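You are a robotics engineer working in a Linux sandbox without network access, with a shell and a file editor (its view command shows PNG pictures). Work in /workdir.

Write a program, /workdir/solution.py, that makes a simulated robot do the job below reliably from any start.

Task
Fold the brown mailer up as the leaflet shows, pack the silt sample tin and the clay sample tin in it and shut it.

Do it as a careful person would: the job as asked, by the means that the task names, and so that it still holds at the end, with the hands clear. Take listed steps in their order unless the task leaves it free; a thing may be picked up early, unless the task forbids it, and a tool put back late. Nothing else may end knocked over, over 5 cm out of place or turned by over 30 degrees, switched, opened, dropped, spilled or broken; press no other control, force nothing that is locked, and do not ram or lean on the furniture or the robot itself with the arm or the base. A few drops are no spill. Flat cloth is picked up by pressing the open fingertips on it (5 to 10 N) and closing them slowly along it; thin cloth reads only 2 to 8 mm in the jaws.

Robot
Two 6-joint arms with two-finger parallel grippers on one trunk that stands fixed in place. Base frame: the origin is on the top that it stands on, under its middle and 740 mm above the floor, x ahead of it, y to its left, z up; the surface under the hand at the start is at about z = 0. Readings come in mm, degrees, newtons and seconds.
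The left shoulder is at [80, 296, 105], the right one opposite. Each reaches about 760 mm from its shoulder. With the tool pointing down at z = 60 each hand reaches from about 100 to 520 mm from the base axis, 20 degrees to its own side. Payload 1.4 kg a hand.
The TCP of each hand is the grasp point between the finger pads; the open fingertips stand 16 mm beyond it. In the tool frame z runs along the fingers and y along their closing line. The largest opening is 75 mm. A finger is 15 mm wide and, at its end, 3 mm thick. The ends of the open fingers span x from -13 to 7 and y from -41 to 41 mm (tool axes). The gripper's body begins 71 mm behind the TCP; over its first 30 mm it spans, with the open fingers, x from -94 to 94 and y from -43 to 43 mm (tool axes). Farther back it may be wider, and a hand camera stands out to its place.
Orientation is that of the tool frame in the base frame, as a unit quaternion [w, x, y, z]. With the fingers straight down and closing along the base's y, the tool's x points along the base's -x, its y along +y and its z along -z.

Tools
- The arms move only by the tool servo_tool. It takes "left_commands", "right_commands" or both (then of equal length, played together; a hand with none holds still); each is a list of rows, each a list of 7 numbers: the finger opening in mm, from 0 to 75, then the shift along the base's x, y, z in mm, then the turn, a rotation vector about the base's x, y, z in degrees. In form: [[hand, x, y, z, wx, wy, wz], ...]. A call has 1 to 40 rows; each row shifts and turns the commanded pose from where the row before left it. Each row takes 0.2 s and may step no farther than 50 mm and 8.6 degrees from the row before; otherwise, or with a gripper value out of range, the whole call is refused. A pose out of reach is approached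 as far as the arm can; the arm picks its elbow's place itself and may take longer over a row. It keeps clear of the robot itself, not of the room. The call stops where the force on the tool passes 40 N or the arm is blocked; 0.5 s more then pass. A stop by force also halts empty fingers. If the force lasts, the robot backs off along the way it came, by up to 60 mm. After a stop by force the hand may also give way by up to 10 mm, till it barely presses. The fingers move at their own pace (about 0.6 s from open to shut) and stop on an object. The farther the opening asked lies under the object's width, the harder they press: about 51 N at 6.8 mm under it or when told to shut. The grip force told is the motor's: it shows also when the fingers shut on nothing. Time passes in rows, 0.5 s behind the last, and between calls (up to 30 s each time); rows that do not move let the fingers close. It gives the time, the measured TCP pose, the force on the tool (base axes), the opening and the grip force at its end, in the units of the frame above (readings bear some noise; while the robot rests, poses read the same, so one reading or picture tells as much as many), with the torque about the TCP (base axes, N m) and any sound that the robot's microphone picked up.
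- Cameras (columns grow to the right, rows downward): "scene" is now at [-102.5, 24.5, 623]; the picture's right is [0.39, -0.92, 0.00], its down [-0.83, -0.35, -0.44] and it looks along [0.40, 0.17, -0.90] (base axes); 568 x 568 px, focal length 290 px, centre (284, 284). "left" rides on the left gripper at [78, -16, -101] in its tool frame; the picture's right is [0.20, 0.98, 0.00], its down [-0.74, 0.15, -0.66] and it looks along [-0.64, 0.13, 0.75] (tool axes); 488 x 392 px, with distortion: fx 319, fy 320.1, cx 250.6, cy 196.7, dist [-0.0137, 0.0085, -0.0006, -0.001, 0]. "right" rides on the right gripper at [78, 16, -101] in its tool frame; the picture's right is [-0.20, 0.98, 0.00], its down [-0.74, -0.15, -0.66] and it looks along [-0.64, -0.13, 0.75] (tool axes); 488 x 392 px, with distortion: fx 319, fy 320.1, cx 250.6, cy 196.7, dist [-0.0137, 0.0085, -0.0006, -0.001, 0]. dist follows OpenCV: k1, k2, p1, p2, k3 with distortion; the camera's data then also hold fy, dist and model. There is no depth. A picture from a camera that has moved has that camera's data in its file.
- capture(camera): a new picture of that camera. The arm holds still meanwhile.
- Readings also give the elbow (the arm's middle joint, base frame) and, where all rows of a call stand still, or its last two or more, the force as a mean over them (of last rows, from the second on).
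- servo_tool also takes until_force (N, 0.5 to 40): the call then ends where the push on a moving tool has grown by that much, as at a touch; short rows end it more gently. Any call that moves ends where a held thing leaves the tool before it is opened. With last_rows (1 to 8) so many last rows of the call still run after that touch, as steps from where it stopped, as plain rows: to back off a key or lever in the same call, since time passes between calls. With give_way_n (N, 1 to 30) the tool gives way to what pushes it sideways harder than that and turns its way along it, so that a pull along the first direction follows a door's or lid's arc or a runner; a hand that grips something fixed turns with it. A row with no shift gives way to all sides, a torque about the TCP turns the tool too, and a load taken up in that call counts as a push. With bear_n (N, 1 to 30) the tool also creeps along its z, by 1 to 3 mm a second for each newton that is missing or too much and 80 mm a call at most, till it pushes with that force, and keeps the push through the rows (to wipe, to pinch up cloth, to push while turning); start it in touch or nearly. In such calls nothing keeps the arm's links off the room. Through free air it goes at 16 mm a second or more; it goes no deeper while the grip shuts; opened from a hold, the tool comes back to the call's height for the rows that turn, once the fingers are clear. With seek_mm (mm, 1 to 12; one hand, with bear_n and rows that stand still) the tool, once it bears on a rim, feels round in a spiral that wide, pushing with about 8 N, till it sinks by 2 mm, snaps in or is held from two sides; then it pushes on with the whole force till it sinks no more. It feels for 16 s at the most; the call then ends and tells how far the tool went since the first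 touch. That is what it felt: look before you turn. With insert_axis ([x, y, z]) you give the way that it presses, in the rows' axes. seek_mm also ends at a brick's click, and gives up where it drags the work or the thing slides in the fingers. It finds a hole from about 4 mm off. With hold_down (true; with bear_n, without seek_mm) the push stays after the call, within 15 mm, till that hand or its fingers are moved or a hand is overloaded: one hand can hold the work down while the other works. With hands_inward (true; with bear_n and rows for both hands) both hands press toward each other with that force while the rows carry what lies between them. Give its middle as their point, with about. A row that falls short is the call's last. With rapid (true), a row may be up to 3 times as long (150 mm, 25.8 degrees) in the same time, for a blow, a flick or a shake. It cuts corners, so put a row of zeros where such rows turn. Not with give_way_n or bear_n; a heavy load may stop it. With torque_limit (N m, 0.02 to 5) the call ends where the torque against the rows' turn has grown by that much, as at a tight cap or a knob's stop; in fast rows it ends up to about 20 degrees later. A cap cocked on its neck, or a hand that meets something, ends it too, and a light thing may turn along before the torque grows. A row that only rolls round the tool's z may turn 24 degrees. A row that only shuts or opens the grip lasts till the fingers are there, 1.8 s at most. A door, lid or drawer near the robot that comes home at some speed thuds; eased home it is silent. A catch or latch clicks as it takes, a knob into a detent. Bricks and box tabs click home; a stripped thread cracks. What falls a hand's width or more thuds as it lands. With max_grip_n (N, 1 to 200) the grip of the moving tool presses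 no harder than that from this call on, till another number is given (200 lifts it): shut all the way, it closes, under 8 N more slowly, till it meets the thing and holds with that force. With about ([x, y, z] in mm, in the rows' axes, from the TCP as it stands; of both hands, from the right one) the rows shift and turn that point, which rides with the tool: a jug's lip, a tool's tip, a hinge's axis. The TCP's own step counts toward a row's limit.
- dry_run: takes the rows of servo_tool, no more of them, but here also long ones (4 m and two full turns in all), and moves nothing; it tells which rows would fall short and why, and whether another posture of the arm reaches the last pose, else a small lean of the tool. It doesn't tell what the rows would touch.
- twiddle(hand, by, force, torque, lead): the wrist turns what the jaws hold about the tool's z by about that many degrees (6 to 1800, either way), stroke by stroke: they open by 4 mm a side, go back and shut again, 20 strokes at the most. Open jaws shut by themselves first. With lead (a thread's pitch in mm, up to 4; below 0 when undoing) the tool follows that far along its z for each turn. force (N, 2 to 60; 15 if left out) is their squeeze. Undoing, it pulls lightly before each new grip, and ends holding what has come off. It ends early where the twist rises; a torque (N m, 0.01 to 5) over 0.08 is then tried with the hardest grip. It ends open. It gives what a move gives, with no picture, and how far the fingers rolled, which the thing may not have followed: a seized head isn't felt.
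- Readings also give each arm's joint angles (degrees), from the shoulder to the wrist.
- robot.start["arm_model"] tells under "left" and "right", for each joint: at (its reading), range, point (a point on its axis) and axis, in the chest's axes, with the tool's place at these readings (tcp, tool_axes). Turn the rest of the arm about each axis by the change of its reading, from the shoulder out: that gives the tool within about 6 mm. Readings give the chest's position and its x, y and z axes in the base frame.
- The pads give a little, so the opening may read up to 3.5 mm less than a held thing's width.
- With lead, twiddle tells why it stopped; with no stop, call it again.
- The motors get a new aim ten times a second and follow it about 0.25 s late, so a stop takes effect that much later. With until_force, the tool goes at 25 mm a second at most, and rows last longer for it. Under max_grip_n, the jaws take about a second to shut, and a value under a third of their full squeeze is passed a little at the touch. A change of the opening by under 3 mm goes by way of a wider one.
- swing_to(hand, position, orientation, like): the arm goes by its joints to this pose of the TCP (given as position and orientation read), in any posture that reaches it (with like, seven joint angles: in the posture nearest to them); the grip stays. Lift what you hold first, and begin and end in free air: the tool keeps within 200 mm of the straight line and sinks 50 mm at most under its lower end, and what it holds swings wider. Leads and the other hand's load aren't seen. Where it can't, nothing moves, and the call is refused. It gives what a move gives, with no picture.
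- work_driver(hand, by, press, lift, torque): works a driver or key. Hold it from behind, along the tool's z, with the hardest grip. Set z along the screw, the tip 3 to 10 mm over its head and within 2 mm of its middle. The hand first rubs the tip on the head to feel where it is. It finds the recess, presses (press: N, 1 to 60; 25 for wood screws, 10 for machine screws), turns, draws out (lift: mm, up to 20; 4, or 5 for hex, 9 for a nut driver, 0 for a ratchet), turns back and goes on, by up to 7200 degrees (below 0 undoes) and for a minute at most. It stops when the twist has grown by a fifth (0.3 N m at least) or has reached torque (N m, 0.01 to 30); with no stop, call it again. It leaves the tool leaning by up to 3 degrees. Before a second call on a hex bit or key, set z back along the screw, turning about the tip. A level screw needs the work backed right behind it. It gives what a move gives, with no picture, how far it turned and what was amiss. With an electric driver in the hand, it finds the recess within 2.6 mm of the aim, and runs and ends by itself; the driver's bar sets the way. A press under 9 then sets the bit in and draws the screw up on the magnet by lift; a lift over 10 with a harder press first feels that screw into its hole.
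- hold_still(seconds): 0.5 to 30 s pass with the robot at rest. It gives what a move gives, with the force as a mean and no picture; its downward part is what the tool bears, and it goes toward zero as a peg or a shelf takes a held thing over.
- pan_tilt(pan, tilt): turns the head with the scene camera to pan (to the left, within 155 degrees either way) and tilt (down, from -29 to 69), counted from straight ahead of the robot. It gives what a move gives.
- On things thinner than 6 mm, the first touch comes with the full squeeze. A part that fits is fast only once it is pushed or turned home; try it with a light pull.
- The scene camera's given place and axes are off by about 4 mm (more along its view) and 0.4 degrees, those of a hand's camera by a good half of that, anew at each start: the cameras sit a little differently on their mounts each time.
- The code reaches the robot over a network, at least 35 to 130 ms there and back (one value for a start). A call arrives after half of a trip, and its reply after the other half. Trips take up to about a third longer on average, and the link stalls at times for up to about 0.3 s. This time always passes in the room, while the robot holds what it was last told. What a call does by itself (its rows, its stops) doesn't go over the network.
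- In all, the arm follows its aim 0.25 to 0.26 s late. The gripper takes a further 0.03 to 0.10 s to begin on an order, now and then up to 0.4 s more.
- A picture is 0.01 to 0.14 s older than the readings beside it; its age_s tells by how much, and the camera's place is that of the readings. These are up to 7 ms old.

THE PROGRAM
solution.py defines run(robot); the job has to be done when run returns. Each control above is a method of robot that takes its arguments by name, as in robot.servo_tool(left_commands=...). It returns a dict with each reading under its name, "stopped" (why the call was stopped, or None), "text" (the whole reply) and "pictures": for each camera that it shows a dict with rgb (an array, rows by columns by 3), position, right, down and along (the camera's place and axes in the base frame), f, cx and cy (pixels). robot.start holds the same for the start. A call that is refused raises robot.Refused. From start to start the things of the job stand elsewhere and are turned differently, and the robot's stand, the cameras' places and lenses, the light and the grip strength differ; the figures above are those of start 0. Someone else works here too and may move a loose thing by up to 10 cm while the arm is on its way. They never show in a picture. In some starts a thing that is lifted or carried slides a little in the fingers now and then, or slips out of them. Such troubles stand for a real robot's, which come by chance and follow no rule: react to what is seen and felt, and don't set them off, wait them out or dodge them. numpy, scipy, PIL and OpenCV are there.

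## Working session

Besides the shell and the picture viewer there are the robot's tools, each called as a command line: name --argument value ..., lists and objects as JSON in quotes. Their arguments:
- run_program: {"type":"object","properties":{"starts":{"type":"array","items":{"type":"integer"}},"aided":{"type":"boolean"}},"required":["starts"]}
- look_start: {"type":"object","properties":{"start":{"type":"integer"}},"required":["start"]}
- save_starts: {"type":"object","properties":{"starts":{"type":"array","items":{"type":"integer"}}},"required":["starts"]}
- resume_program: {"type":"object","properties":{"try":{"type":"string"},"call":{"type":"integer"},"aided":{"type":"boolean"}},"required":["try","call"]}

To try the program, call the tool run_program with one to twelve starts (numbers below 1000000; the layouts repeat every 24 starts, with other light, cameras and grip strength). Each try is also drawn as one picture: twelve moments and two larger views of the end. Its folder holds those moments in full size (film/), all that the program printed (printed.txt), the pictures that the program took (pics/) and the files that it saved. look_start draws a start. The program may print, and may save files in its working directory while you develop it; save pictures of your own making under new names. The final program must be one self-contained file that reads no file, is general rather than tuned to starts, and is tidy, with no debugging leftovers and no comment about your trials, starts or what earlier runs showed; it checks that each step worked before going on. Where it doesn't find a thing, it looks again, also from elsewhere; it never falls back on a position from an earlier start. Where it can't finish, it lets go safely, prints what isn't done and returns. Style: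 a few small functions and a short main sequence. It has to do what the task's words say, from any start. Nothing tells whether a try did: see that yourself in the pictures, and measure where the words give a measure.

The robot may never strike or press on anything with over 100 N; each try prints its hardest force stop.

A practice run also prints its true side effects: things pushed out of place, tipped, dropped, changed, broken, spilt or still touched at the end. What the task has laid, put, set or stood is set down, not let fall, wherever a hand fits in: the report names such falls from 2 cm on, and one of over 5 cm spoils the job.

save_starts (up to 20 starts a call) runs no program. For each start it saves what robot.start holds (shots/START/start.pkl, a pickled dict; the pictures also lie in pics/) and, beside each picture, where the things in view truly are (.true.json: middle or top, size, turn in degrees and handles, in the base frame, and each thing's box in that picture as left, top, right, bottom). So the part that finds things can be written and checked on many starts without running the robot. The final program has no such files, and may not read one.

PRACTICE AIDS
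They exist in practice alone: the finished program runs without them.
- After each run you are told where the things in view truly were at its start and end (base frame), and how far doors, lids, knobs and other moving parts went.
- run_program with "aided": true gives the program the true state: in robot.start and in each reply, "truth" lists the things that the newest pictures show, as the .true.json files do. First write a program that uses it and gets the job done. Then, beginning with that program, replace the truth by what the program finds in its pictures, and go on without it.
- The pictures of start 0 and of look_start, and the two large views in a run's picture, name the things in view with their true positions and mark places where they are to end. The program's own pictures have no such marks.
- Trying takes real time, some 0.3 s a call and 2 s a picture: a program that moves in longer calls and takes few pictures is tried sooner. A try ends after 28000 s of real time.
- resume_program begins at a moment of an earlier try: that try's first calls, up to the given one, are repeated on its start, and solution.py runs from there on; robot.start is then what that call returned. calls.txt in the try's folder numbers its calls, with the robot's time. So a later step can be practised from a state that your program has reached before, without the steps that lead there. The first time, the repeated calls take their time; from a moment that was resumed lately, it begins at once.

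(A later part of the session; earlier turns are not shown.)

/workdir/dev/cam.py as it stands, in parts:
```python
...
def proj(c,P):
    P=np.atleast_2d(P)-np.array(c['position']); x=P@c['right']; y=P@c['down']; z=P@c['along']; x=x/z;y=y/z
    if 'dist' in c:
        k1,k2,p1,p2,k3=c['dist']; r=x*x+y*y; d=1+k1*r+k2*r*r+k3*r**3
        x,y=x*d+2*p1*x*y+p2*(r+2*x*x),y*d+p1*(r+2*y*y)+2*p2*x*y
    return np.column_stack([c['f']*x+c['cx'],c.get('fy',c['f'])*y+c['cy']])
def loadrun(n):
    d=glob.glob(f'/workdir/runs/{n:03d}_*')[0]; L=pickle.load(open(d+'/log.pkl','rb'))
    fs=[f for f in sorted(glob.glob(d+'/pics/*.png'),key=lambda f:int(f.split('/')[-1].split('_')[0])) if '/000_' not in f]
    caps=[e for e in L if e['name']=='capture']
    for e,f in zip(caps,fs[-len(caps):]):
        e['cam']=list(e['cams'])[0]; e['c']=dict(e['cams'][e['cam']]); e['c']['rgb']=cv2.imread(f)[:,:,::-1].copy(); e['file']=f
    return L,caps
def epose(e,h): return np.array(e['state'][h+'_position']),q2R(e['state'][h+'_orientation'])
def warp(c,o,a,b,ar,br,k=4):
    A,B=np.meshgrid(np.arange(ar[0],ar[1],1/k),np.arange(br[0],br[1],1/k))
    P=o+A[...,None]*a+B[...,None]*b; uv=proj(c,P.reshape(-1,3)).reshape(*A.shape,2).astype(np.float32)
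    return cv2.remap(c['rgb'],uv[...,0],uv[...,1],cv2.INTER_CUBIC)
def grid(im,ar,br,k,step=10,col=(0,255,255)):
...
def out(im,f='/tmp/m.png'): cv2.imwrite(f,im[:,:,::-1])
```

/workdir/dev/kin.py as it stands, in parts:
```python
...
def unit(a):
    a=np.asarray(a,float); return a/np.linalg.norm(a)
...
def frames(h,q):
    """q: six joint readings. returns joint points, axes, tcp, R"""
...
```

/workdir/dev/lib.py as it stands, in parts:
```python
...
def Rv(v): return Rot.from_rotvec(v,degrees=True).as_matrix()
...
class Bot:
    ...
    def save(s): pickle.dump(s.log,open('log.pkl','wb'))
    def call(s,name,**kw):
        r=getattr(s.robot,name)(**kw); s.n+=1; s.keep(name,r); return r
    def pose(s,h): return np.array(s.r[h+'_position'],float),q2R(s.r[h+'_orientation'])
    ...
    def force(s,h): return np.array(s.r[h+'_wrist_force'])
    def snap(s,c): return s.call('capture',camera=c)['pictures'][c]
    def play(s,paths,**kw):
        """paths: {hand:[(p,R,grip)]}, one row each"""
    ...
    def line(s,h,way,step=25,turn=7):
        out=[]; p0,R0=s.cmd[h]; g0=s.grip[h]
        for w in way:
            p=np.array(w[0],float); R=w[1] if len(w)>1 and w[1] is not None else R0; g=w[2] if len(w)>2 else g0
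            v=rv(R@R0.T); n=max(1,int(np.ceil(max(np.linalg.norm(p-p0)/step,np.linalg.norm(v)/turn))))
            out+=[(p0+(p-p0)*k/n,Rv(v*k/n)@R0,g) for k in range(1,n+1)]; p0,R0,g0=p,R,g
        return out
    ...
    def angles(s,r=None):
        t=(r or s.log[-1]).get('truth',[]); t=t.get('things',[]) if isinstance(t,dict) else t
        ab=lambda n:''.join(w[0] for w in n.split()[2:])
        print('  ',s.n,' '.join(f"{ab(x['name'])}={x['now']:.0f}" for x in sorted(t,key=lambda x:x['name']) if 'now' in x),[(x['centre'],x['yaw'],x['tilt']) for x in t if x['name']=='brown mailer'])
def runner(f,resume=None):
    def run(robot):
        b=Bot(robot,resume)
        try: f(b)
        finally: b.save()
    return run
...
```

View /tmp/m.png

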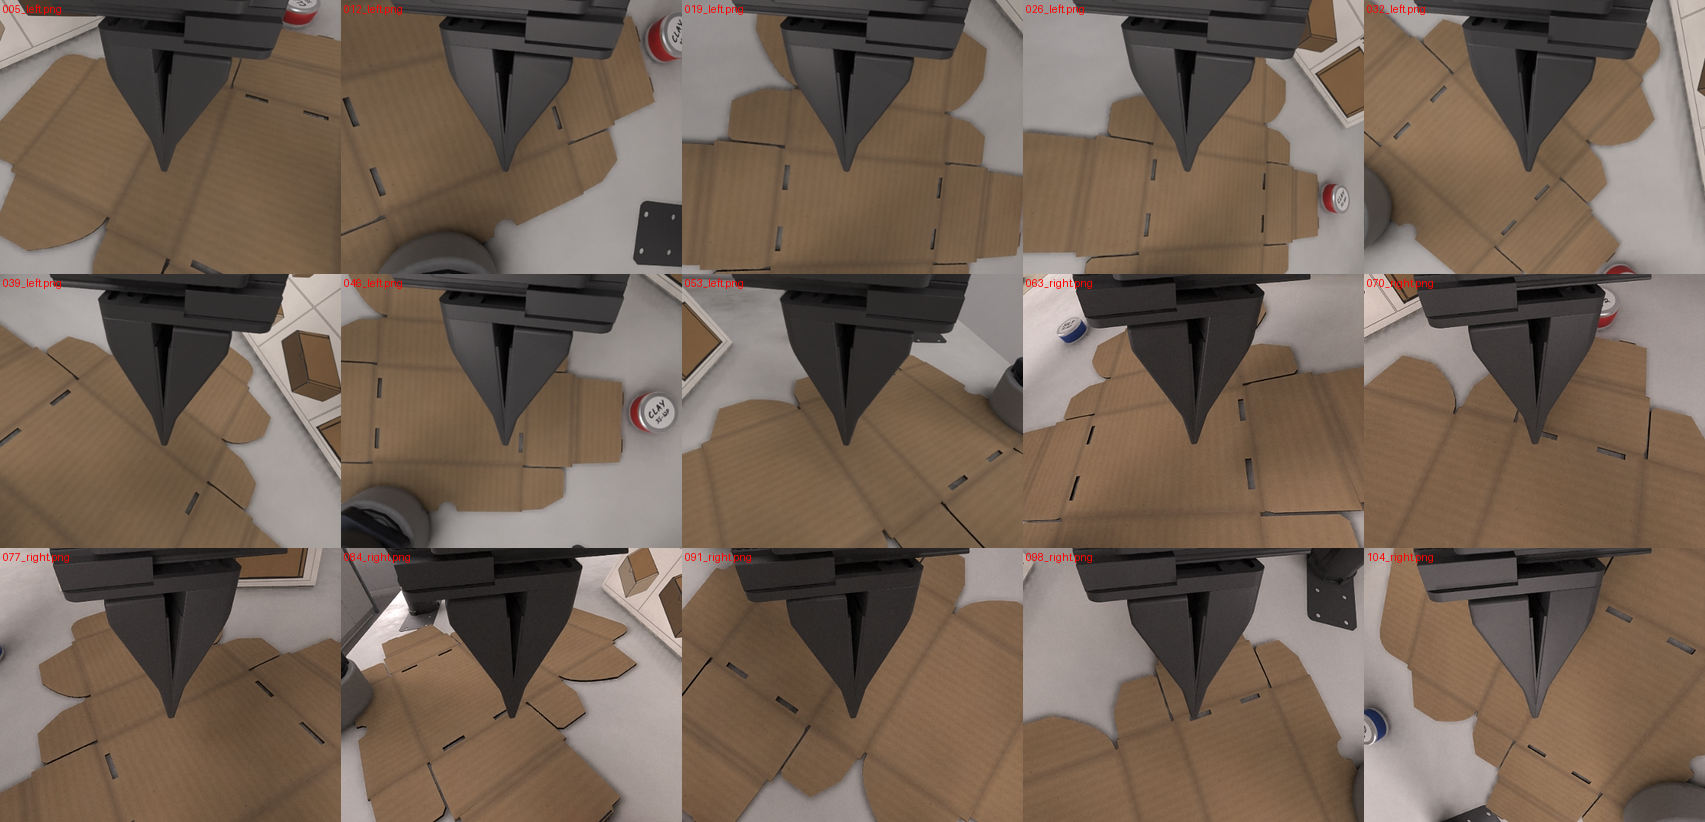

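```bash
cd /workdir; sed -i 's/def loadrun(n):/def loadrun(n,st="*"):/; s/{n:03d}_\*/{n:03d}_start{st}/' dev/cam.py; cat > dev/flat.py <<'E'
from cam import *
from scipy.optimize import least_squares
from scipy.ndimage import map_coordinates
HALF=[(0,-98),(7,-101),(10,-108.5),(85,-108.5),(110,-106),(122,-101),(132,-88),(132,-56),(85,-56),(85,-54),(143,-54),(143,-50),(203,-50),(203,50),(143,50),(143,54),(85,54),(85,56),(132,56),(132,88),(122,101),(110,106),(85,109),(77,109),(90,114),(105,128),(114,145),(117,160),(117,186),(77,208),(77,213),(80,213),(80,240),(74,255),(60,262),(0,262)]
def outline(half): return np.array(half+[(-u,v) for u,v in half[-2:0:-1]],float)
def samples(poly,step=4):
    P=[];N=[]
    for a,b in zip(poly,np.roll(poly,-1,0)):
        L=np.linalg.norm(b-a); n=int(round(L/step))
        for k in range(n): P.append(a+(b-a)*(k+.5)/n); N.append(np.array([b[1]-a[1],a[0]-b[0]])/L)
    return np.array(P),np.array(N)
def chroma(rgb):
    f=rgb.astype(np.float32); return f[...,0]-f[...,2]
def moved(c,x):
    R=Rv(x[3:]); d=dict(c); d['position']=np.array(c['position'])+x[:3]
    for k in('right','down','along'): d[k]=R@c[k]
    return d
def fitcam(c,o,Rm,poly,mask):
    ch=cv2.GaussianBlur(chroma(c['rgb']),(0,0),.8); lvl=np.percentile(ch[mask>0],90)
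    br=np.clip((ch/lvl-.45)*5,-1,1)*mask
    best=None; k=.5
    T=np.zeros((int(480*k),int(500*k)),np.float32); cv2.fillPoly(T,[np.round((poly+[250,160])*k).astype(np.int32)],1)
    T=T-.7*(cv2.dilate(T,np.ones((25,25)))-T)
    for a in range(-8,9,2):
        R=rot(Z,a)@Rm; w=warp({**c,'rgb':br.astype(np.float32)},o+3*Z,R[:,0],R[:,1],(-290,290),(-200,360),k)
        m=cv2.matchTemplate(w,T,cv2.TM_CCORR); _,v,_,l=cv2.minMaxLoc(m)
        if best is None or v>best[0]: best=(v,a,R@np.array([l[0]/k-40,l[1]/k-40,0]))
    _,a,t=best; R=rot(Z,-a); x=np.r_[o+R@(np.array(c['position'])-o-t)-c['position'],0,0,-a]
    P,N=samples(poly); W=o+np.c_[P,np.full(len(P),3.)]@Rm.T; NW=np.c_[N,np.zeros(len(P))]@Rm.T; TW=np.cross(Z,NW)
    for w in (20,14,10,6,4,3):
        d=moved(c,x); uv=proj(d,W); t=proj(d,W+TW)-uv; n=np.c_[t[:,1],-t[:,0]]; n/=np.linalg.norm(n,axis=1)[:,None]
        n*=np.sign(((proj(d,W+NW)-uv)*n).sum(1))[:,None]
        s=np.arange(-w-2,w+2.01,.5); G=uv[:,None]+n[:,None]*s[None,:,None]
        v=map_coordinates(ch,[G[...,1],G[...,0]],order=1); ok=map_coordinates(mask,[G[...,1],G[...,0]],order=0).min(1)>0
        g=(v[:,:-4]-v[:,4:]); j=g[:,1:-1].argmax(1)+1; I=np.arange(len(j)); g0,g1,g2=g[I,j-1],g[I,j],g[I,j+1]
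        off=s[j+2]+.5*np.clip(.5*(g0-g2)/np.minimum(g0-2*g1+g2,-1e-6),-1,1); ok&=(g1>.25*lvl)&((W-d['position'])@d['along']>30)
        tgt=(uv+n*off[:,None])[ok]; n=n[ok]; Wk=W[ok]
        f=lambda x:np.r_[((proj(moved(c,x),Wk)-tgt)*n).sum(1),x*.02]
        r=least_squares(f,x,loss='cauchy',f_scale=max(.5,w/6)); x=r.x
    cov=np.linalg.inv(r.jac.T@r.jac)
    return x,ok.sum(),np.median(np.abs(r.fun[:-6])),cov
def gripmask(C,h):
    m=np.median([chroma(e['c']['rgb']) for e in C if e['cam']==h],0); m=np.percentile([chroma(e['c']['rgb']) for e in C if e['cam']==h],90,axis=0)
    return cv2.erode((m>25).astype(np.uint8),np.ones((7,7)))
E
cat > /tmp/t.py <<'E'
import sys; sys.path.insert(0,'/workdir/dev')
from flat import *
o=np.array([149.,2,0]); Rm=rot(Z,-61.2); poly=outline(HALF)
acc=[]
for st in (18,42):
  L,C=loadrun(5,st)
  for h in H:
    mask=gripmask(C,h)
    for e in C:
        if e['cam']!=h: continue
        x,n,res,cov=fitcam(e['c'],o,Rm,poly,mask)
        if st==18 and h=='left': print(h,x,n,round(res,2))
        if n>60 and res<1.2:
            d=moved(e['c'],x); ch=chroma(d['rgb']); im=np.dstack([d['rgb'].astype(np.float32)/np.median(d['rgb'][ch>30],0)*[150,115,80],mask.astype(np.float32)])
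            for sg in (1,-1):
                w=warp({**d,'rgb':im.astype(np.float32)},o+3*Z,Rm[:,0]*sg,-Rm[:,1],(-5,215),(-275,120),3); w[w[...,3]<.99]=np.nan; acc.append(w[...,:3].astype(np.float16))
M=np.zeros(acc[0].shape)
for r in range(0,M.shape[0],100): M[r:r+100]=np.nanmedian(np.array([a[r:r+100] for a in acc],np.float32),0)
M=np.clip(np.nan_to_num(M)*1.3,0,255).astype(np.uint8); np.save('/tmp/mos.npy',M)
out(grid(M,(-5,215),(-275,120),3,col=(0,0,255)))
E
python3 /tmp/t.py 2>&1 | grep -v Warn
```

```text
left [-19.7  -7.9 -14.7  -3.8  -3.6  -0.3] 82 0.38
left [ -9.2 -15.7 -12.3  -2.4  -2.    2. ] 94 0.55
left [-8.6 -0.5 -9.6 -4.4 -0.8  1.1] 135 0.46
left [-9.6 -1.5 -4.9 -2.9 -1.7  0.8] 133 0.43
left [-7.4  3.9 -6.7 -4.4 -0.9  0.9] 158 0.4
left [-6.8  0.8 -6.  -4.  -0.9  1.2] 155 0.53
left [-10.9  -3.   -9.6  -2.3  -3.4   1.1] 181 0.49
left [-1.8 -3.1 -9.6 -2.6 -1.5  1.1] 191 0.74
left [ -8.7  -4.1 -11.4  -3.2  -2.5   1.1] 215 0.67
left [-11.   -3.8  -8.2  -2.2  -3.6   0.7] 216 0.72
left [-9.4 -0.1 -7.2 -2.7 -2.7  0.6] 190 0.59
left [-16.4  -2.1  -0.4  -1.3  -3.8   0.3] 171 0.92
left [-14.2   2.2   3.7  -2.7  -2.8   0.3] 201 1.03
left [-5.9  0.6  0.3 -3.1 -1.   0.5] 272 1.21
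left [-8.  -9.7  0.3 -1.7 -1.5  0.8] 164 0.85
left [ -8.9 -10.1  -0.2  -1.9  -1.4   0.9] 112 0.8
left [-12.   -6.3  -0.1  -2.8  -2.1   0.4] 114 0.57
left [-10.   -1.5   3.7  -4.1   0.6  -0.3] 153 0.68
left [-7.  -0.5 -2.9 -3.  -1.8  1. ] 180 0.88
left [-4.9  6.4 -7.3 -4.4 -1.3  1.3] 187 0.77
left [-5.7  1.1 -9.5 -4.4 -0.8  1.5] 130 0.35
left [  1.2 -14.6 -14.4  -3.8   0.1  -1. ] 84 0.54
```

View /tmp/m.png

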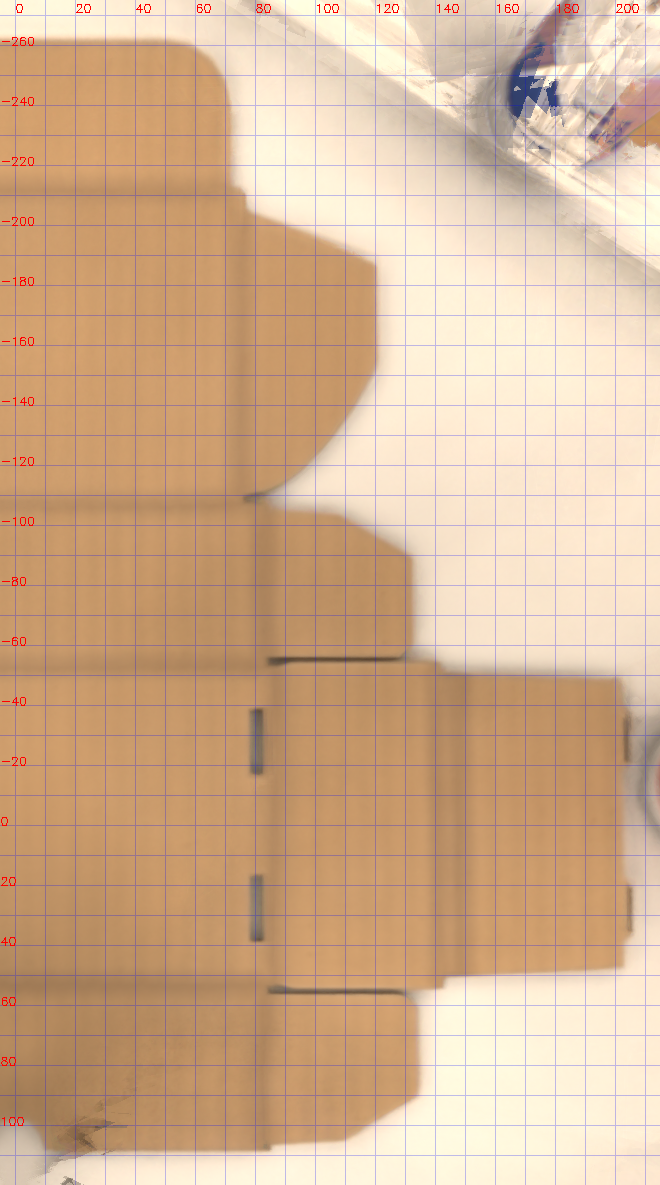

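```bash
cd /workdir; python3 - <<'E'
import re
s=open('dev/flat.py').read()
s=re.sub(r'HALF=.*\n','HALF=[(0,-97.5),(7,-101),(10.5,-108.5),(85,-108.5),(85,-106.5),(109,-105),(133,-90),(133,-60),(130,-56),(85,-56),(85,-54.3),(143,-54.3),(143,-50.5),(202,-48),(202,48),(143,50.5),(143,54.3),(85,54.3),(85,56),(130,56),(133,60),(133,90),(109,105),(85,106.5),(77,109.5),(85,112),(95,119),(108,134),(120,152),(120,186),(77,205),(77,212),(72,213),(72,236),(69,250),(62,258),(52,262),(0,262)]\n',s,1)
s=s.replace("""def chroma""","""def allsamples(poly):
    P,N=samples(poly,3)
    for a in (1,-1):
        for b in (1,-1):
            q=np.array([(78,17),(78,38.5),(82.5,38.5),(82.5,17)])*[a,b]
            p,n=samples(q if a*b>0 else q[::-1],3); P=np.r_[P,p]; N=np.r_[N,n]
    return P,N
def chroma""").replace("P,N=samples(poly); W","P,N=allsamples(poly); W").replace("    return x,ok.sum()","    global LAST; LAST=(np.nonzero(ok)[0],r.fun[:-6]/np.linalg.norm(proj(d,Wk+NW[ok])-proj(d,Wk),axis=1))\n    return x,ok.sum()")
open('dev/flat.py','w').write(s)
E
cat > /tmp/t.py <<'E'
import sys; sys.path.insert(0,'/workdir/dev')
from flat import *
import flat
o=np.array([149.,2,0]); Rm=rot(Z,-61.2); poly=outline(HALF)
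P,N=allsamples(poly); RES=[[] for _ in P]; D=[]
for st in (18,42):
  L,C=loadrun(5,st)
  for h in H:
    mask=gripmask(C,h)
    for e in C:
        if e['cam']!=h: continue
        x,n,res,cov=fitcam(e['c'],o,Rm,poly,mask)
        if n>60 and res<.8:
            for i,r in zip(*flat.LAST): RES[i].append(-r)
        D.append(dict(st=st,h=h,x=x,n=n,res=res,cov=cov,c={k:v for k,v in e['c'].items() if k!='rgb'},state=e['state']))
pickle.dump(D,open('/tmp/D.pkl','wb'))
print(np.round([d['res'] for d in D],2).tolist())
im=np.full((1200,1300,3),255,np.uint8); f=lambda p:(int(650+p[0]*3),int(830-p[1]*3))
for p,n,r in zip(P,N,RES):
    if len(r)>3:
        cv2.circle(im,f(p),1,(0,0,0),-1); cv2.line(im,f(p),f(p+n*np.median(r)*5),(255,0,0),1)
out(cv2.resize(im,None,fx=.7,fy=.7,interpolation=cv2.INTER_AREA))
for a,b in zip(HALF,HALF[1:]):
    a=np.array(a);b=np.array(b); L=np.linalg.norm(b-a); Q=P*np.c_[np.sign(P[:,0]),np.ones(len(P))]
    t=(Q-a)@(b-a)/L/L; on=(np.linalg.norm(Q-a-t[:,None]*(b-a),axis=1)<.01)&(t>0)&(t<1)
    g=lambda m:round(float(np.median(sum([RES[i] for i in np.nonzero(m)[0]],[]) or [0])),1)
    print(tuple(a.tolist()),g(on&(t<.5)),g(on&(t>=.5)),end='; ')
E
python3 /tmp/t.py 2>&1 | grep -v Warn
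```

```text
[0.56, 0.42, 0.39, 0.44, 0.38, 0.45, 0.45, 0.63, 0.61, 0.41, 0.41, 0.43, 0.68, 0.52, 0.34, 0.34, 0.37, 0.4, 0.54, 0.42, 0.37, 0.28, 0.49, 0.39, 0.34, 0.41, 0.41, 0.41, 0.35, 0.35, 0.41, 0.29, 0.36, 0.3, 0.59, 0.4, 0.52, 0.58, 0.65, 0.37, 0.36, 0.42, 0.43, 0.35, 0.47, 0.4, 0.36, 0.45, 0.39, 0.45, 0.44, 0.62, 0.56, 0.4, 0.44, 0.41, 0.66, 0.58, 0.36, 0.35, 0.35, 0.44, 0.54, 0.4, 0.34, 0.29, 0.53, 0.38, 0.35, 0.35, 0.41, 0.4, 0.33, 0.3, 0.38, 0.29, 0.37, 0.29, 0.61, 0.37, 0.56, 0.55, 0.65, 0.49, 0.33, 0.43, 0.43, 0.34]
(0.0, -97.5) -0.7 -0.9; (7, -101) -1.0 -0.9; (10.5, -108.5) -0.1 -0.1; (85.0, -108.5) 0.0 -0.1; (85.0, -106.5) -0.2 -0.2; (109, -105) -0.1 0.3; (133, -90) 0.4 0.3; (133, -60) -0.3 -0.8; (130, -56) -0.9 -0.7; (85, -56) -0.5 0.0; (85.0, -54.3) -0.1 0.1; (143.0, -54.3) 0.0 -0.8; (143.0, -50.5) 0.1 -0.1; (202, -48) -0.4 -0.7; (202, 48) -0.1 0.1; (143.0, 50.5) 0.0 -1.0; (143.0, 54.3) 0.3 -0.1; (85.0, 54.3) -0.7 0.0; (85, 56) -0.7 -0.9; (130, 56) -1.0 -0.6; (133, 60) -0.0 -0.0; (133, 90) -0.3 -0.8; (109, 105) -0.8 -0.7; (85.0, 106.5) 0.2 -0.3; (77.0, 109.5) -0.9 -0.5; (85, 112) -0.1 0.2; (95, 119) 0.6 0.8; (108, 134) 0.5 -0.0; (120, 152) 0.6 0.6; (120, 186) 1.5 0.1; (77, 205) -0.4 -0.3; (77, 212) -1.2 -1.1; (72, 213) -0.5 -0.4; (72, 236) 0.1 0.4; (69, 250) 0.2 0.1; (62, 258) 0.1 -0.1; (52, 262) -0.1 -0.2; <stdin>:3: DeprecationWarning: 'count' is passed as positional argument
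```

```bash
cd /workdir; cat > dev/errfit.py <<'E'
from flat import *
D=pickle.load(open('/tmp/D.pkl','rb'))
def grav(h,q):
    P,A,p,R=frames(h,q)
    M=[((P[1]+P[2])/2,1.4,1),((P[2]+P[3])/2,1.0,2),((P[3]+P[4])/2,.45,3),(P[4]+R[:,2]*20,.4,4),(P[4]+R[:,2]*90+R[:,0]*10,.7,5)]
    return np.array([sum(np.cross(c-P[j],-Z*m*9.81e-3)@A[j] for c,m,k in M if k>=j) for j in range(6)])
for st in (18,42):
  for h in H:
    E=[d for d in D if d['st']==st and d['h']==h and d['n']>60]
    for d in E: d['q']=six(d['state'][h+'_joint angles']); d['g']=grav(h,d['q']); d['W']=np.linalg.cholesky(np.linalg.inv(d['cov'])).T
    for i,d in enumerate(E): d['dir']=np.sign(d['q']-E[i-1]['q'])
    def cols(d,kind):
        P,A,p,R=frames(h,d['q']); c=np.array(d['c']['position'])
        J=np.array([np.r_[np.cross(A[j],c-P[j])*np.pi/180,A[j]] for j in range(6)]).T
        if kind=='off': return J
        if kind=='cam': return np.block([[R,0*R],[0*R,R]])
        if kind=='sag': return (J*d['g'])[:,1:5]
        if kind=='play': return (J*np.tanh(d['g']/.05))[:,1:6]
        if kind=='dir': return J*d['dir']
        if kind=='scale': return J*(d['q']-np.mean([e['q'] for e in E],0))/100
        if kind=='base': return np.array([np.r_[a,0,0,0] for a in (X,Y,Z)]+[np.r_[np.cross(a,c-P[0])*np.pi/180,a] for a in (X,Y)]).T
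    for kinds in (['off'],['off','cam'],['off','cam','sag'],['off','cam','play'],['off','cam','dir'],['off','cam','scale'],['off','cam','base'],['off','cam','sag','play'],['off','cam','sag','play','base']):
        As=[np.hstack([cols(d,k) for k in kinds]) for d in E]
        A=np.vstack([d['W']@a for a,d in zip(As,E)]); y=np.concatenate([d['W']@d['x'] for d in E])
        s=np.linalg.solve(A.T@A+np.eye(A.shape[1])*1.,A.T@y); r=np.array([a@s-d['x'] for a,d in zip(As,E)])
        print(st,h[0],'+'.join(kinds),'chi %.1f'%np.sqrt(np.mean((A@s-y)**2)),np.round(np.median(np.abs(r),0),2).tolist(),np.round(s,1).tolist() if len(kinds)>3 or len(kinds)==2 else '')
E
python3 dev/errfit.py
```

```text
18 l off chi 12.8 [7.91, 1.89, 2.8, 0.49, 1.48, 0.36] 
18 l off+cam chi 9.0 [3.92, 2.33, 1.4, 0.49, 0.8, 0.35] [1.0, -0.6, 2.0, -4.4, -2.0, 1.5, 1.9, -0.3, 2.5, 0.0, -1.5, 0.1]
18 l off+cam+sag chi 7.5 [2.47, 3.2, 0.8, 0.53, 0.48, 0.18] 
18 l off+cam+play chi 8.3 [3.45, 2.54, 1.18, 0.53, 0.61, 0.23] 
18 l off+cam+dir chi 8.8 [3.62, 2.59, 1.28, 0.48, 0.78, 0.35] 
18 l off+cam+scale chi 8.4 [3.56, 2.72, 1.14, 0.55, 0.72, 0.22] 
18 l off+cam+base chi 4.3 [1.29, 1.49, 0.73, 0.25, 0.32, 0.14] 
18 l off+cam+sag+play chi 7.4 [2.42, 3.09, 0.83, 0.51, 0.52, 0.17] [1.1, -1.2, 1.3, -4.5, -1.6, 2.3, 1.8, -0.7, 2.6, 0.0, -1.0, 0.4, 0.2, -0.1, 1.0, 0.6, -1.2, 1.3, 0.2, 0.0, 0.2]
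18 l off+cam+sag+play+base chi 3.8 [1.81, 1.37, 0.62, 0.23, 0.4, 0.11] [-0.3, -0.8, 0.7, -4.3, -1.7, 1.1, -1.9, -0.4, -1.0, -0.3, -0.4, 0.4, 0.1, 0.0, 0.4, -0.2, -0.8, 0.7, 0.0, 0.1, 0.4, -11.6, -2.5, -1.8, 0.6, -0.8]
18 r off chi 15.4 [4.31, 1.64, 2.08, 0.44, 0.98, 0.36] 
18 r off+cam chi 6.8 [2.01, 1.61, 0.94, 0.24, 0.51, 0.21] [-0.4, -0.4, 1.2, -1.6, -2.0, 2.8, -2.6, 0.5, -0.9, 0.1, -0.3, -1.1]
18 r off+cam+sag chi 5.0 [1.65, 2.24, 1.38, 0.37, 0.52, 0.17] 
18 r off+cam+play chi 6.4 [2.23, 1.57, 1.02, 0.35, 0.51, 0.2] 
18 r off+cam+dir chi 6.2 [1.9, 1.36, 1.17, 0.26, 0.46, 0.15] 
18 r off+cam+scale chi 5.9 [2.19, 1.26, 1.48, 0.33, 0.66, 0.19] 
18 r off+cam+base chi 4.8 [1.58, 0.92, 0.81, 0.25, 0.37, 0.23] 
18 r off+cam+sag+play chi 4.8 [1.77, 2.37, 1.31, 0.33, 0.48, 0.18] [-0.4, -1.2, 0.1, -0.8, -2.2, 3.0, -3.1, 0.0, 3.0, 0.0, 0.1, -1.2, 0.2, 0.1, 0.8, 1.7, -1.2, 0.1, 0.1, 0.2, -0.1]
18 r off+cam+sag+play+base chi 3.9 [1.11, 1.43, 0.73, 0.2, 0.35, 0.17] [-0.9, -0.1, -0.1, -0.3, -2.2, 2.2, -2.9, 0.4, 2.1, 0.0, 0.0, -0.9, 0.1, 0.0, 0.6, 1.8, -0.1, -0.1, 0.1, 0.1, -0.1, -3.4, 0.8, -2.9, 0.9, -1.2]
42 l off chi 13.6 [7.73, 2.39, 3.06, 0.57, 1.64, 0.23] 
42 l off+cam chi 9.6 [3.98, 2.51, 1.87, 0.51, 0.84, 0.29] [1.2, -0.5, 2.1, -4.4, -2.0, 0.1, 2.2, -1.6, -0.1, 0.6, -1.5, -1.8]
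42 l off+cam+sag chi 7.9 [2.55, 3.0, 0.95, 0.62, 0.49, 0.22] 
42 l off+cam+play chi 8.9 [3.59, 2.5, 1.67, 0.52, 0.7, 0.28] 
42 l off+cam+dir chi 9.3 [4.1, 2.52, 1.76, 0.5, 0.81, 0.26] 
42 l off+cam+scale chi 9.0 [3.6, 2.74, 1.18, 0.49, 0.76, 0.27] 
42 l off+cam+base chi 4.5 [1.21, 1.47, 0.49, 0.27, 0.38, 0.18] 
42 l off+cam+sag+play chi 7.8 [2.48, 2.98, 1.17, 0.61, 0.48, 0.22] [1.3, -1.4, 1.2, -4.5, -1.6, 1.0, 1.8, -2.0, 0.4, 0.6, -0.8, -1.4, 0.2, 0.0, 0.9, 1.0, -1.4, 1.2, 0.2, 0.1, 0.1]
42 l off+cam+sag+play+base chi 4.0 [1.69, 1.61, 0.42, 0.3, 0.35, 0.12] [-0.2, -0.9, 0.6, -4.1, -1.7, 0.5, -1.4, -0.2, -3.2, 0.2, -0.3, -0.7, 0.1, 0.1, 0.2, -0.5, -0.9, 0.6, 0.0, 0.2, 0.4, -12.3, -1.6, -3.3, 0.7, -0.7]
42 r off chi 14.9 [4.76, 1.61, 2.69, 0.26, 0.9, 0.39] 
42 r off+cam chi 7.8 [2.08, 1.53, 1.11, 0.39, 0.61, 0.22] [-0.1, -0.4, 1.3, -1.6, -2.1, 2.9, -1.8, 0.5, -1.0, -0.0, -0.4, -0.7]
42 r off+cam+sag chi 5.7 [2.11, 1.88, 1.27, 0.41, 0.61, 0.16] 
42 r off+cam+play chi 7.2 [2.56, 1.51, 1.4, 0.37, 0.62, 0.19] 
42 r off+cam+dir chi 6.9 [1.57, 1.36, 1.51, 0.4, 0.55, 0.14] 
42 r off+cam+scale chi 6.7 [2.21, 1.26, 1.47, 0.44, 0.62, 0.16] 
42 r off+cam+base chi 5.3 [2.12, 0.98, 0.74, 0.36, 0.34, 0.21] 
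42 r off+cam+sag+play chi 5.4 [1.97, 1.65, 1.15, 0.36, 0.54, 0.18] [-0.2, -1.4, -0.0, -0.9, -2.3, 2.9, -2.4, 0.5, 3.0, -0.1, 0.0, -0.6, 0.2, 0.2, 0.8, 1.6, -1.4, -0.0, 0.1, 0.3, -0.0]
42 r off+cam+sag+play+base chi 4.3 [0.91, 1.11, 0.52, 0.26, 0.25, 0.15] [-0.8, -0.4, -0.1, -0.2, -2.2, 2.1, -2.2, 0.6, 1.8, -0.1, 0.0, -0.5, 0.2, 0.0, 0.7, 1.5, -0.4, -0.1, 0.1, 0.1, -0.0, -4.2, 1.5, -3.8, 0.7, -1.1]
```

```bash
cd /workdir; cat > dev/errfit.py <<'E'
from flat import *
D=pickle.load(open('/tmp/D.pkl','rb'))
def grav(h,q):
    P,A,p,R=frames(h,q)
    M=[((P[1]+P[2])/2,1.4,1),((P[2]+P[3])/2,1.0,2),((P[3]+P[4])/2,.45,3),(P[4]+R[:,2]*20,.4,4),(P[4]+R[:,2]*90+R[:,0]*10,.7,5)]
    return np.array([sum(np.cross(c-P[j],-Z*m*9.81e-3)@A[j] for c,m,k in M if k>=j) for j in range(6)])
SZ=dict(off=6,cam=6,sag=4,play=5,dir=6,scale=6,base=5,sin=12,link=18,tilt=12,bt=3)
def model(d,h,par):
    g=lambda k:par.get(k,np.zeros(SZ[k])); q=d['q']
    dq=g('off')+np.r_[0,g('sag'),0]*d['g']+np.r_[0,g('play')]*np.tanh(d['g']/.05)+g('dir')*d['dir']+g('scale')*(q-[40,20,90,50,90,0])/100+g('sin')[:6]*np.sin(np.radians(q))+g('sin')[6:]*np.cos(np.radians(q))
    P,A,p,R=d['F']; T=np.eye(3); t=np.zeros(3)
    def comp(T,t,r,c,sh=0): return T@r, t+T@(c-r@c+sh)
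    T,t=comp(T,t,Rv(np.r_[g('base')[3:],0]),P[0],g('base')[:3]+g('bt'))
    for j in range(6):
        e1=d['E'][j]; e2=np.cross(A[j],e1); l=g('link')[3*j:3*j+3]; tl=g('tilt')[2*j:2*j+2]
        T,t=comp(T,t,Rv(A[j]*dq[j]+e1*tl[0]+e2*tl[1]),P[j],l[0]*e1+l[1]*e2+l[2]*A[j])
    c=np.array(d['c']['position'])
    T,t=comp(T,t,Rv(R@g('cam')[3:]),c,R@g('cam')[:3])
    return np.r_[T@c+t-c,rv(T)]
for st in (18,):
  for h in H:
    E=[d for d in D if d['h']==h and d['n']>60 and d['st']==st]
    for d in E:
        d['q']=six(d['state'][h+'_joint angles']); d['g']=grav(h,d['q']); d['W']=np.linalg.cholesky(np.linalg.inv(d['cov'])).T; d['F']=P,A,p,R=frames(h,d['q'])
        d['E']=[A[1],unit(P[2]-P[1]),unit(P[3]-P[2]),unit(P[4]-P[3]),A[5],R[:,0]]
    for i,d in enumerate(E): d['dir']=np.sign(d['q']-E[i-1]['q'])
    B=['off','cam','base']
    for kinds in [['off','cam','bt'],B]+[B+[k] for k in ('sag','play','dir','scale','sin','link','tilt')]+[B+['sag',k] for k in ('play','dir','scale','sin','link','tilt')]:
        ix=np.cumsum([0]+[SZ[k] for k in kinds]); un=lambda s:{k:s[a:b] for k,a,b in zip(kinds,ix,ix[1:])}
        pr=np.concatenate([np.full(SZ[k],.1 if k=='bt' else .5) for k in kinds]); pr[12:15]=.1
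        r=least_squares(lambda s:np.r_[np.concatenate([d['W']@(model(d,h,un(s))-d['x']) for d in E]),s*pr],np.zeros(ix[-1]),method='lm',max_nfev=6*ix[-1])
        e=np.array([model(d,h,un(r.x))-d['x'] for d in E]); tip=np.array([x[:3]+np.cross(np.radians(x[3:]),d['F'][2]-d['c']['position']) for x,d in zip(e,E)])
        print(st,h[0],'+'.join(kinds[2:]),'chi %.1f'%np.sqrt(np.mean(r.fun[:6*len(E)]**2)),'tip',np.round(np.sqrt((tip**2).mean(0)),1).tolist(),np.round(r.x,1).tolist() if kinds[-1]=='sag' else np.round(r.x[ix[-2]:],1).tolist())
E
time python3 dev/errfit.py
```

```text
18 l bt chi 5.9 tip [1.6, 1.6, 1.0] [-14.2, -1.7, -1.7]
18 l base chi 4.2 tip [1.1, 1.5, 0.8] [-13.9, -1.0, -1.9, 0.3, -1.4]
18 l base+sag chi 3.9 tip [1.2, 1.6, 0.7] [-0.4, -1.3, 1.1, -4.4, -1.7, 0.9, -2.3, -0.6, -0.6, -0.2, -0.2, 0.3, -12.5, -2.2, -1.1, 0.6, -0.9, 0.1, 0.1, 0.4, 0.2]
18 l base+play chi 4.1 tip [1.1, 1.6, 0.8] [0.1, 0.5, 0.1, 0.1, 0.3]
18 l base+dir chi 3.8 tip [1.2, 1.5, 0.7] [-0.1, -0.0, -0.0, -0.1, -0.0, -0.0]
18 l base+scale chi 3.9 tip [1.1, 1.4, 0.7] [-0.2, -0.1, -1.1, -1.6, 0.2, 0.0]
18 l base+sin chi 3.6 tip [1.0, 1.3, 0.7] [-0.9, 0.1, -0.4, 2.7, 0.6, -0.2, -0.7, 0.4, 1.0, 2.6, -0.1, -0.2]
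18 l base+link chi 3.8 tip [1.1, 1.3, 0.8] [-0.5, -0.7, 0.1, -1.5, 0.0, -0.5, -2.4, 1.0, -0.5, -3.4, 1.0, -0.5, 0.7, 0.0, -0.8, -1.3, -0.0, 0.7]
18 l base+tilt chi 3.8 tip [1.0, 1.3, 0.8] [-2.7, -0.0, -0.1, 0.2, 0.1, 0.5, -0.4, 0.2, 0.6, -0.6, 0.3, 0.7]
18 l base+sag+play chi 3.8 tip [1.1, 1.6, 0.7] [-0.7, 0.6, 0.0, 0.1, 0.3]
18 l base+sag+dir chi 3.5 tip [1.2, 1.5, 0.6] [-0.1, -0.0, -0.0, -0.0, -0.0, -0.0]
18 l base+sag+scale chi 3.8 tip [1.1, 1.4, 0.7] [-0.1, -2.6, -0.7, -0.9, 1.3, 0.0]
18 l base+sag+sin chi 3.6 tip [1.0, 1.3, 0.7] [-1.0, 0.4, -0.4, 2.8, 0.5, -0.1, -0.9, 0.5, 1.1, 2.7, -1.1, -0.2]
18 l base+sag+link chi 3.8 tip [1.0, 1.3, 0.7] [-0.7, -1.9, 0.0, -0.3, -0.1, -0.6, -0.4, 1.0, -0.6, 0.3, 0.7, -0.6, 0.9, 0.4, -0.6, -1.2, 0.1, 1.1]
18 l base+sag+tilt chi 3.6 tip [1.0, 1.4, 0.7] [-2.5, 0.1, -0.1, -0.1, -0.2, 0.2, -0.3, 0.5, 0.5, -0.5, 0.1, 0.5]
18 r bt chi 5.8 tip [1.4, 1.6, 1.1] [-5.9, -0.6, -2.6]
18 r base chi 4.8 tip [1.4, 1.5, 1.0] [-4.6, -0.8, -4.5, 0.5, -1.5]
18 r base+sag chi 4.0 tip [1.2, 1.3, 1.2] [-1.0, 0.1, -0.1, -0.1, -2.2, 2.4, -2.7, 0.1, 2.4, 0.1, 0.0, -1.1, -3.8, 0.7, -3.8, 0.9, -1.3, 0.1, -0.1, 0.8, 1.9]
18 r base+play chi 4.6 tip [1.3, 1.4, 1.1] [0.7, -0.2, 0.1, 0.1, 0.2]
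18 r base+dir chi 4.3 tip [1.4, 1.4, 1.1] [-0.1, -0.0, -0.0, -0.0, -0.0, -0.1]
18 r base+scale chi 3.8 tip [1.3, 1.2, 1.0] [-1.4, -0.4, -1.1, -1.4, -0.6, 0.0]
18 r base+sin chi 3.2 tip [1.3, 1.1, 0.9] [-1.7, 0.0, -0.7, 1.0, 0.2, 0.1, -0.1, 1.9, 0.9, 2.4, 1.1, 0.1]
18 r base+link chi 4.2 tip [1.4, 1.2, 0.9] [0.0, 2.7, -0.2, -2.8, 0.2, -0.0, -3.8, 0.0, -0.0, -1.9, 0.2, -0.0, -0.7, 1.0, 0.2, -1.3, 0.2, -0.7]
18 r base+tilt chi 4.2 tip [1.4, 1.1, 1.0] [-6.6, -0.0, 0.5, 0.2, -0.3, 0.1, -0.1, -2.1, 0.1, -0.4, -6.0, -2.5]
18 r base+sag+play chi 3.9 tip [1.2, 1.3, 1.2] [-0.1, -0.0, 0.1, 0.1, -0.1]
18 r base+sag+dir chi 3.5 tip [1.2, 1.3, 1.3] [-0.1, -0.1, -0.1, -0.0, 0.0, -0.1]
18 r base+sag+scale chi 3.5 tip [1.2, 1.2, 1.2] [-1.1, 0.5, -1.1, 1.3, 2.8, 0.1]
18 r base+sag+sin chi 3.0 tip [1.2, 1.1, 1.1] [-1.6, 1.2, -0.7, 2.3, 0.1, 0.1, -0.3, 1.7, 0.8, 1.3, 0.2, 0.2]
18 r base+sag+link chi 3.5 tip [1.2, 1.2, 1.1] [-0.2, -9.1, -0.5, -2.7, -0.1, -0.0, -10.3, 1.0, -0.0, -5.9, 2.4, -0.0, 1.3, 0.8, 1.2, -1.4, 0.5, 0.6]
18 r base+sag+tilt chi 3.8 tip [1.3, 1.2, 1.1] [-0.5, 0.2, 0.4, 0.0, -0.4, -0.0, -0.1, -1.3, 0.9, -0.2, -2.5, -3.3]
real	0m47.655s
user	0m47.085s
sys	0m0.050s
```

```bash
cd /workdir; cat > dev/cal.py <<'E'
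from flat import *
def grav(h,q):
    P,A,p,R=frames(h,q)
    M=[((P[1]+P[2])/2,1.4,1),((P[2]+P[3])/2,1.0,2),((P[3]+P[4])/2,.45,3),(P[4]+R[:,2]*20,.4,4),(P[4]+R[:,2]*90+R[:,0]*10,.7,5)]
    return np.array([sum(np.cross(c-P[j],-Z*m*9.81e-3)@A[j] for c,m,k in M if k>=j) for j in range(6)])
def true_tool(h,p,R,th):
    q=ik(h,p,R)[0]; p0,R0=fk(h,q+th[:6]+np.r_[0,th[17:21],0]*grav(h,q)); B=Rv(np.r_[th[15:17],0]); o=np.array([60,300*SIDE[h],0])
    return o+th[12:15]+B@(p0-o),B@R0
def true_cam(h,c,p,R,th):
    pt,Rt=true_tool(h,p,R,th); d=dict(c); d['position']=pt+Rt@(R.T@(np.array(c['position'])-p)+th[6:9]); T=Rt@Rv(th[9:12])@R.T
    for k in('right','down','along'): d[k]=T@c[k]
    return d,T
def read_for(h,p,R,th):
    a,A=p,R
    for _ in range(4):
        t,T=true_tool(h,a,A,th); a=a+p-t; A=R@T.T@A
    return a,A
if __name__=='__main__':
    D=pickle.load(open('/tmp/D.pkl','rb')); TH={}
    for h in H:
        E=[d for d in D if d['h']==h and d['n']>60 and d['st']==18]
        def f(th):
            o=[]
            for d in E:
                c,T=true_cam(h,d['c'],*epose(d,h),th); o.append(np.linalg.cholesky(np.linalg.inv(d['cov'])).T@(np.r_[c['position']-d['c']['position'],rv(T)]-d['x']))
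            return np.r_[np.concatenate(o)/4,(th-np.r_[np.zeros(17),.1,.1,.6,.6])/np.r_[[3]*6,[2]*3,[.3]*3,[8]*3,1,1,.1,.1,.3,.5]]
        TH[h]=least_squares(f,np.zeros(21),method='lm').x; print(TH[h])
    pickle.dump(TH,open('/workdir/dev/th18.pkl','wb'))
E
python3 dev/cal.py
cat > dev/exp.py <<'E'
from cal import *
TIP=np.array([1.,0,16])
class Ex:
    """fingertip poses in the mailer's frame"""
    def __init__(s,b,th='th18'):
        s.b=b; s.th=pickle.load(open(f'/workdir/dev/{th}.pkl','rb')); s.sync()
    def sync(s):
        T=s.b.truth; m=T['brown mailer']; s.o=np.array([*m['centre'][:2],0.]); s.R=rot(Z,m['yaw'])
    def cmd(s,h,p,R,g):
        R=s.R@R; a,A=read_for(h,s.o+s.R@np.array(p,float)-R@TIP,R,s.th[h]); return a+s.b.mem.get('bias'+h,0),A,g
    def tip(s,h):
        p,R=true_tool(h,*s.b.pose(h),s.th[h]); return s.R.T@(p+R@TIP-s.o)
    def to(s,h,p,R,g=0,settle=True):
        s.b.mem['bias'+h]=0; s.b.jgo(h,*s.cmd(h,p,R,g))
        if settle:
            e=s.R@(np.array(p)-s.tip(h))
            if 0.8<np.linalg.norm(e)<8: s.b.mem['bias'+h]=e; s.b.go(h,[s.cmd(h,p,R,g)])
    def path(s,h,way,step=10,**kw): return s.b.go(h,[s.cmd(h,*w) for w in way],step,**kw)
    def both(s,ways,step=10,**kw): return s.b.play({h:s.b.line(h,[s.cmd(h,*w) for w in way],step) for h,way in ways.items()},**kw)
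    def show(s,h,tag=''):
        print(s.b.n,tag,h[0],'tip',s.tip(h),'F',s.R.T@s.b.force(h),'gap',s.b.r[h+'_finger_gap'],end=''); s.b.angles()
def ori(cam_az,lean=0,side=0):
    """camera side towards azimuth; lean: tip turned towards the camera side; side: roll about the tool's x"""
    return rot(Z,cam_az+180)@DOWN@rot(Y,lean)@rot(X,side)
E
cat > solution.py <<'E'
import sys; sys.path.insert(0,'/workdir/dev')
from exp import *
def main(b):
    b.call('pan_tilt',pan=0,tilt=64)
    x=Ex(b); h='left'
    x.to(h,[0,0,60],ori(225),75); x.to(h,[0,0,15],ori(225),75); x.show(h); b.snap(h)
    for z in (8,6,4,2,0,-2,-4,-6):
        x.path(h,[([0,0,z],ori(225),75)]); x.show(h,z)
    x.path(h,[([5,10,-6],ori(225-29),75)],step=3); x.show(h); b.snap('scene'); b.angles()
    x.path(h,[([5,10,30],ori(225-29),75)]); x.show(h); b.snap('scene'); b.angles()
run=runner(main)
E
```

```text
[ -0.3  -1.2   1.   -4.3  -1.7   0.7  -2.3  -0.9  -0.3  -0.2  -0.2   0.1 -11.3  -1.5  -0.8   0.5  -0.9   0.1   0.1   0.4   0.4]
[-0.9 -0.4 -0.1 -0.4 -2.2  1.4 -2.9  2.2  1.4  0.1 -0.  -0.1 -2.2  1.6 -3.4  0.6 -1.1  0.1  0.   0.6  1.4]
```

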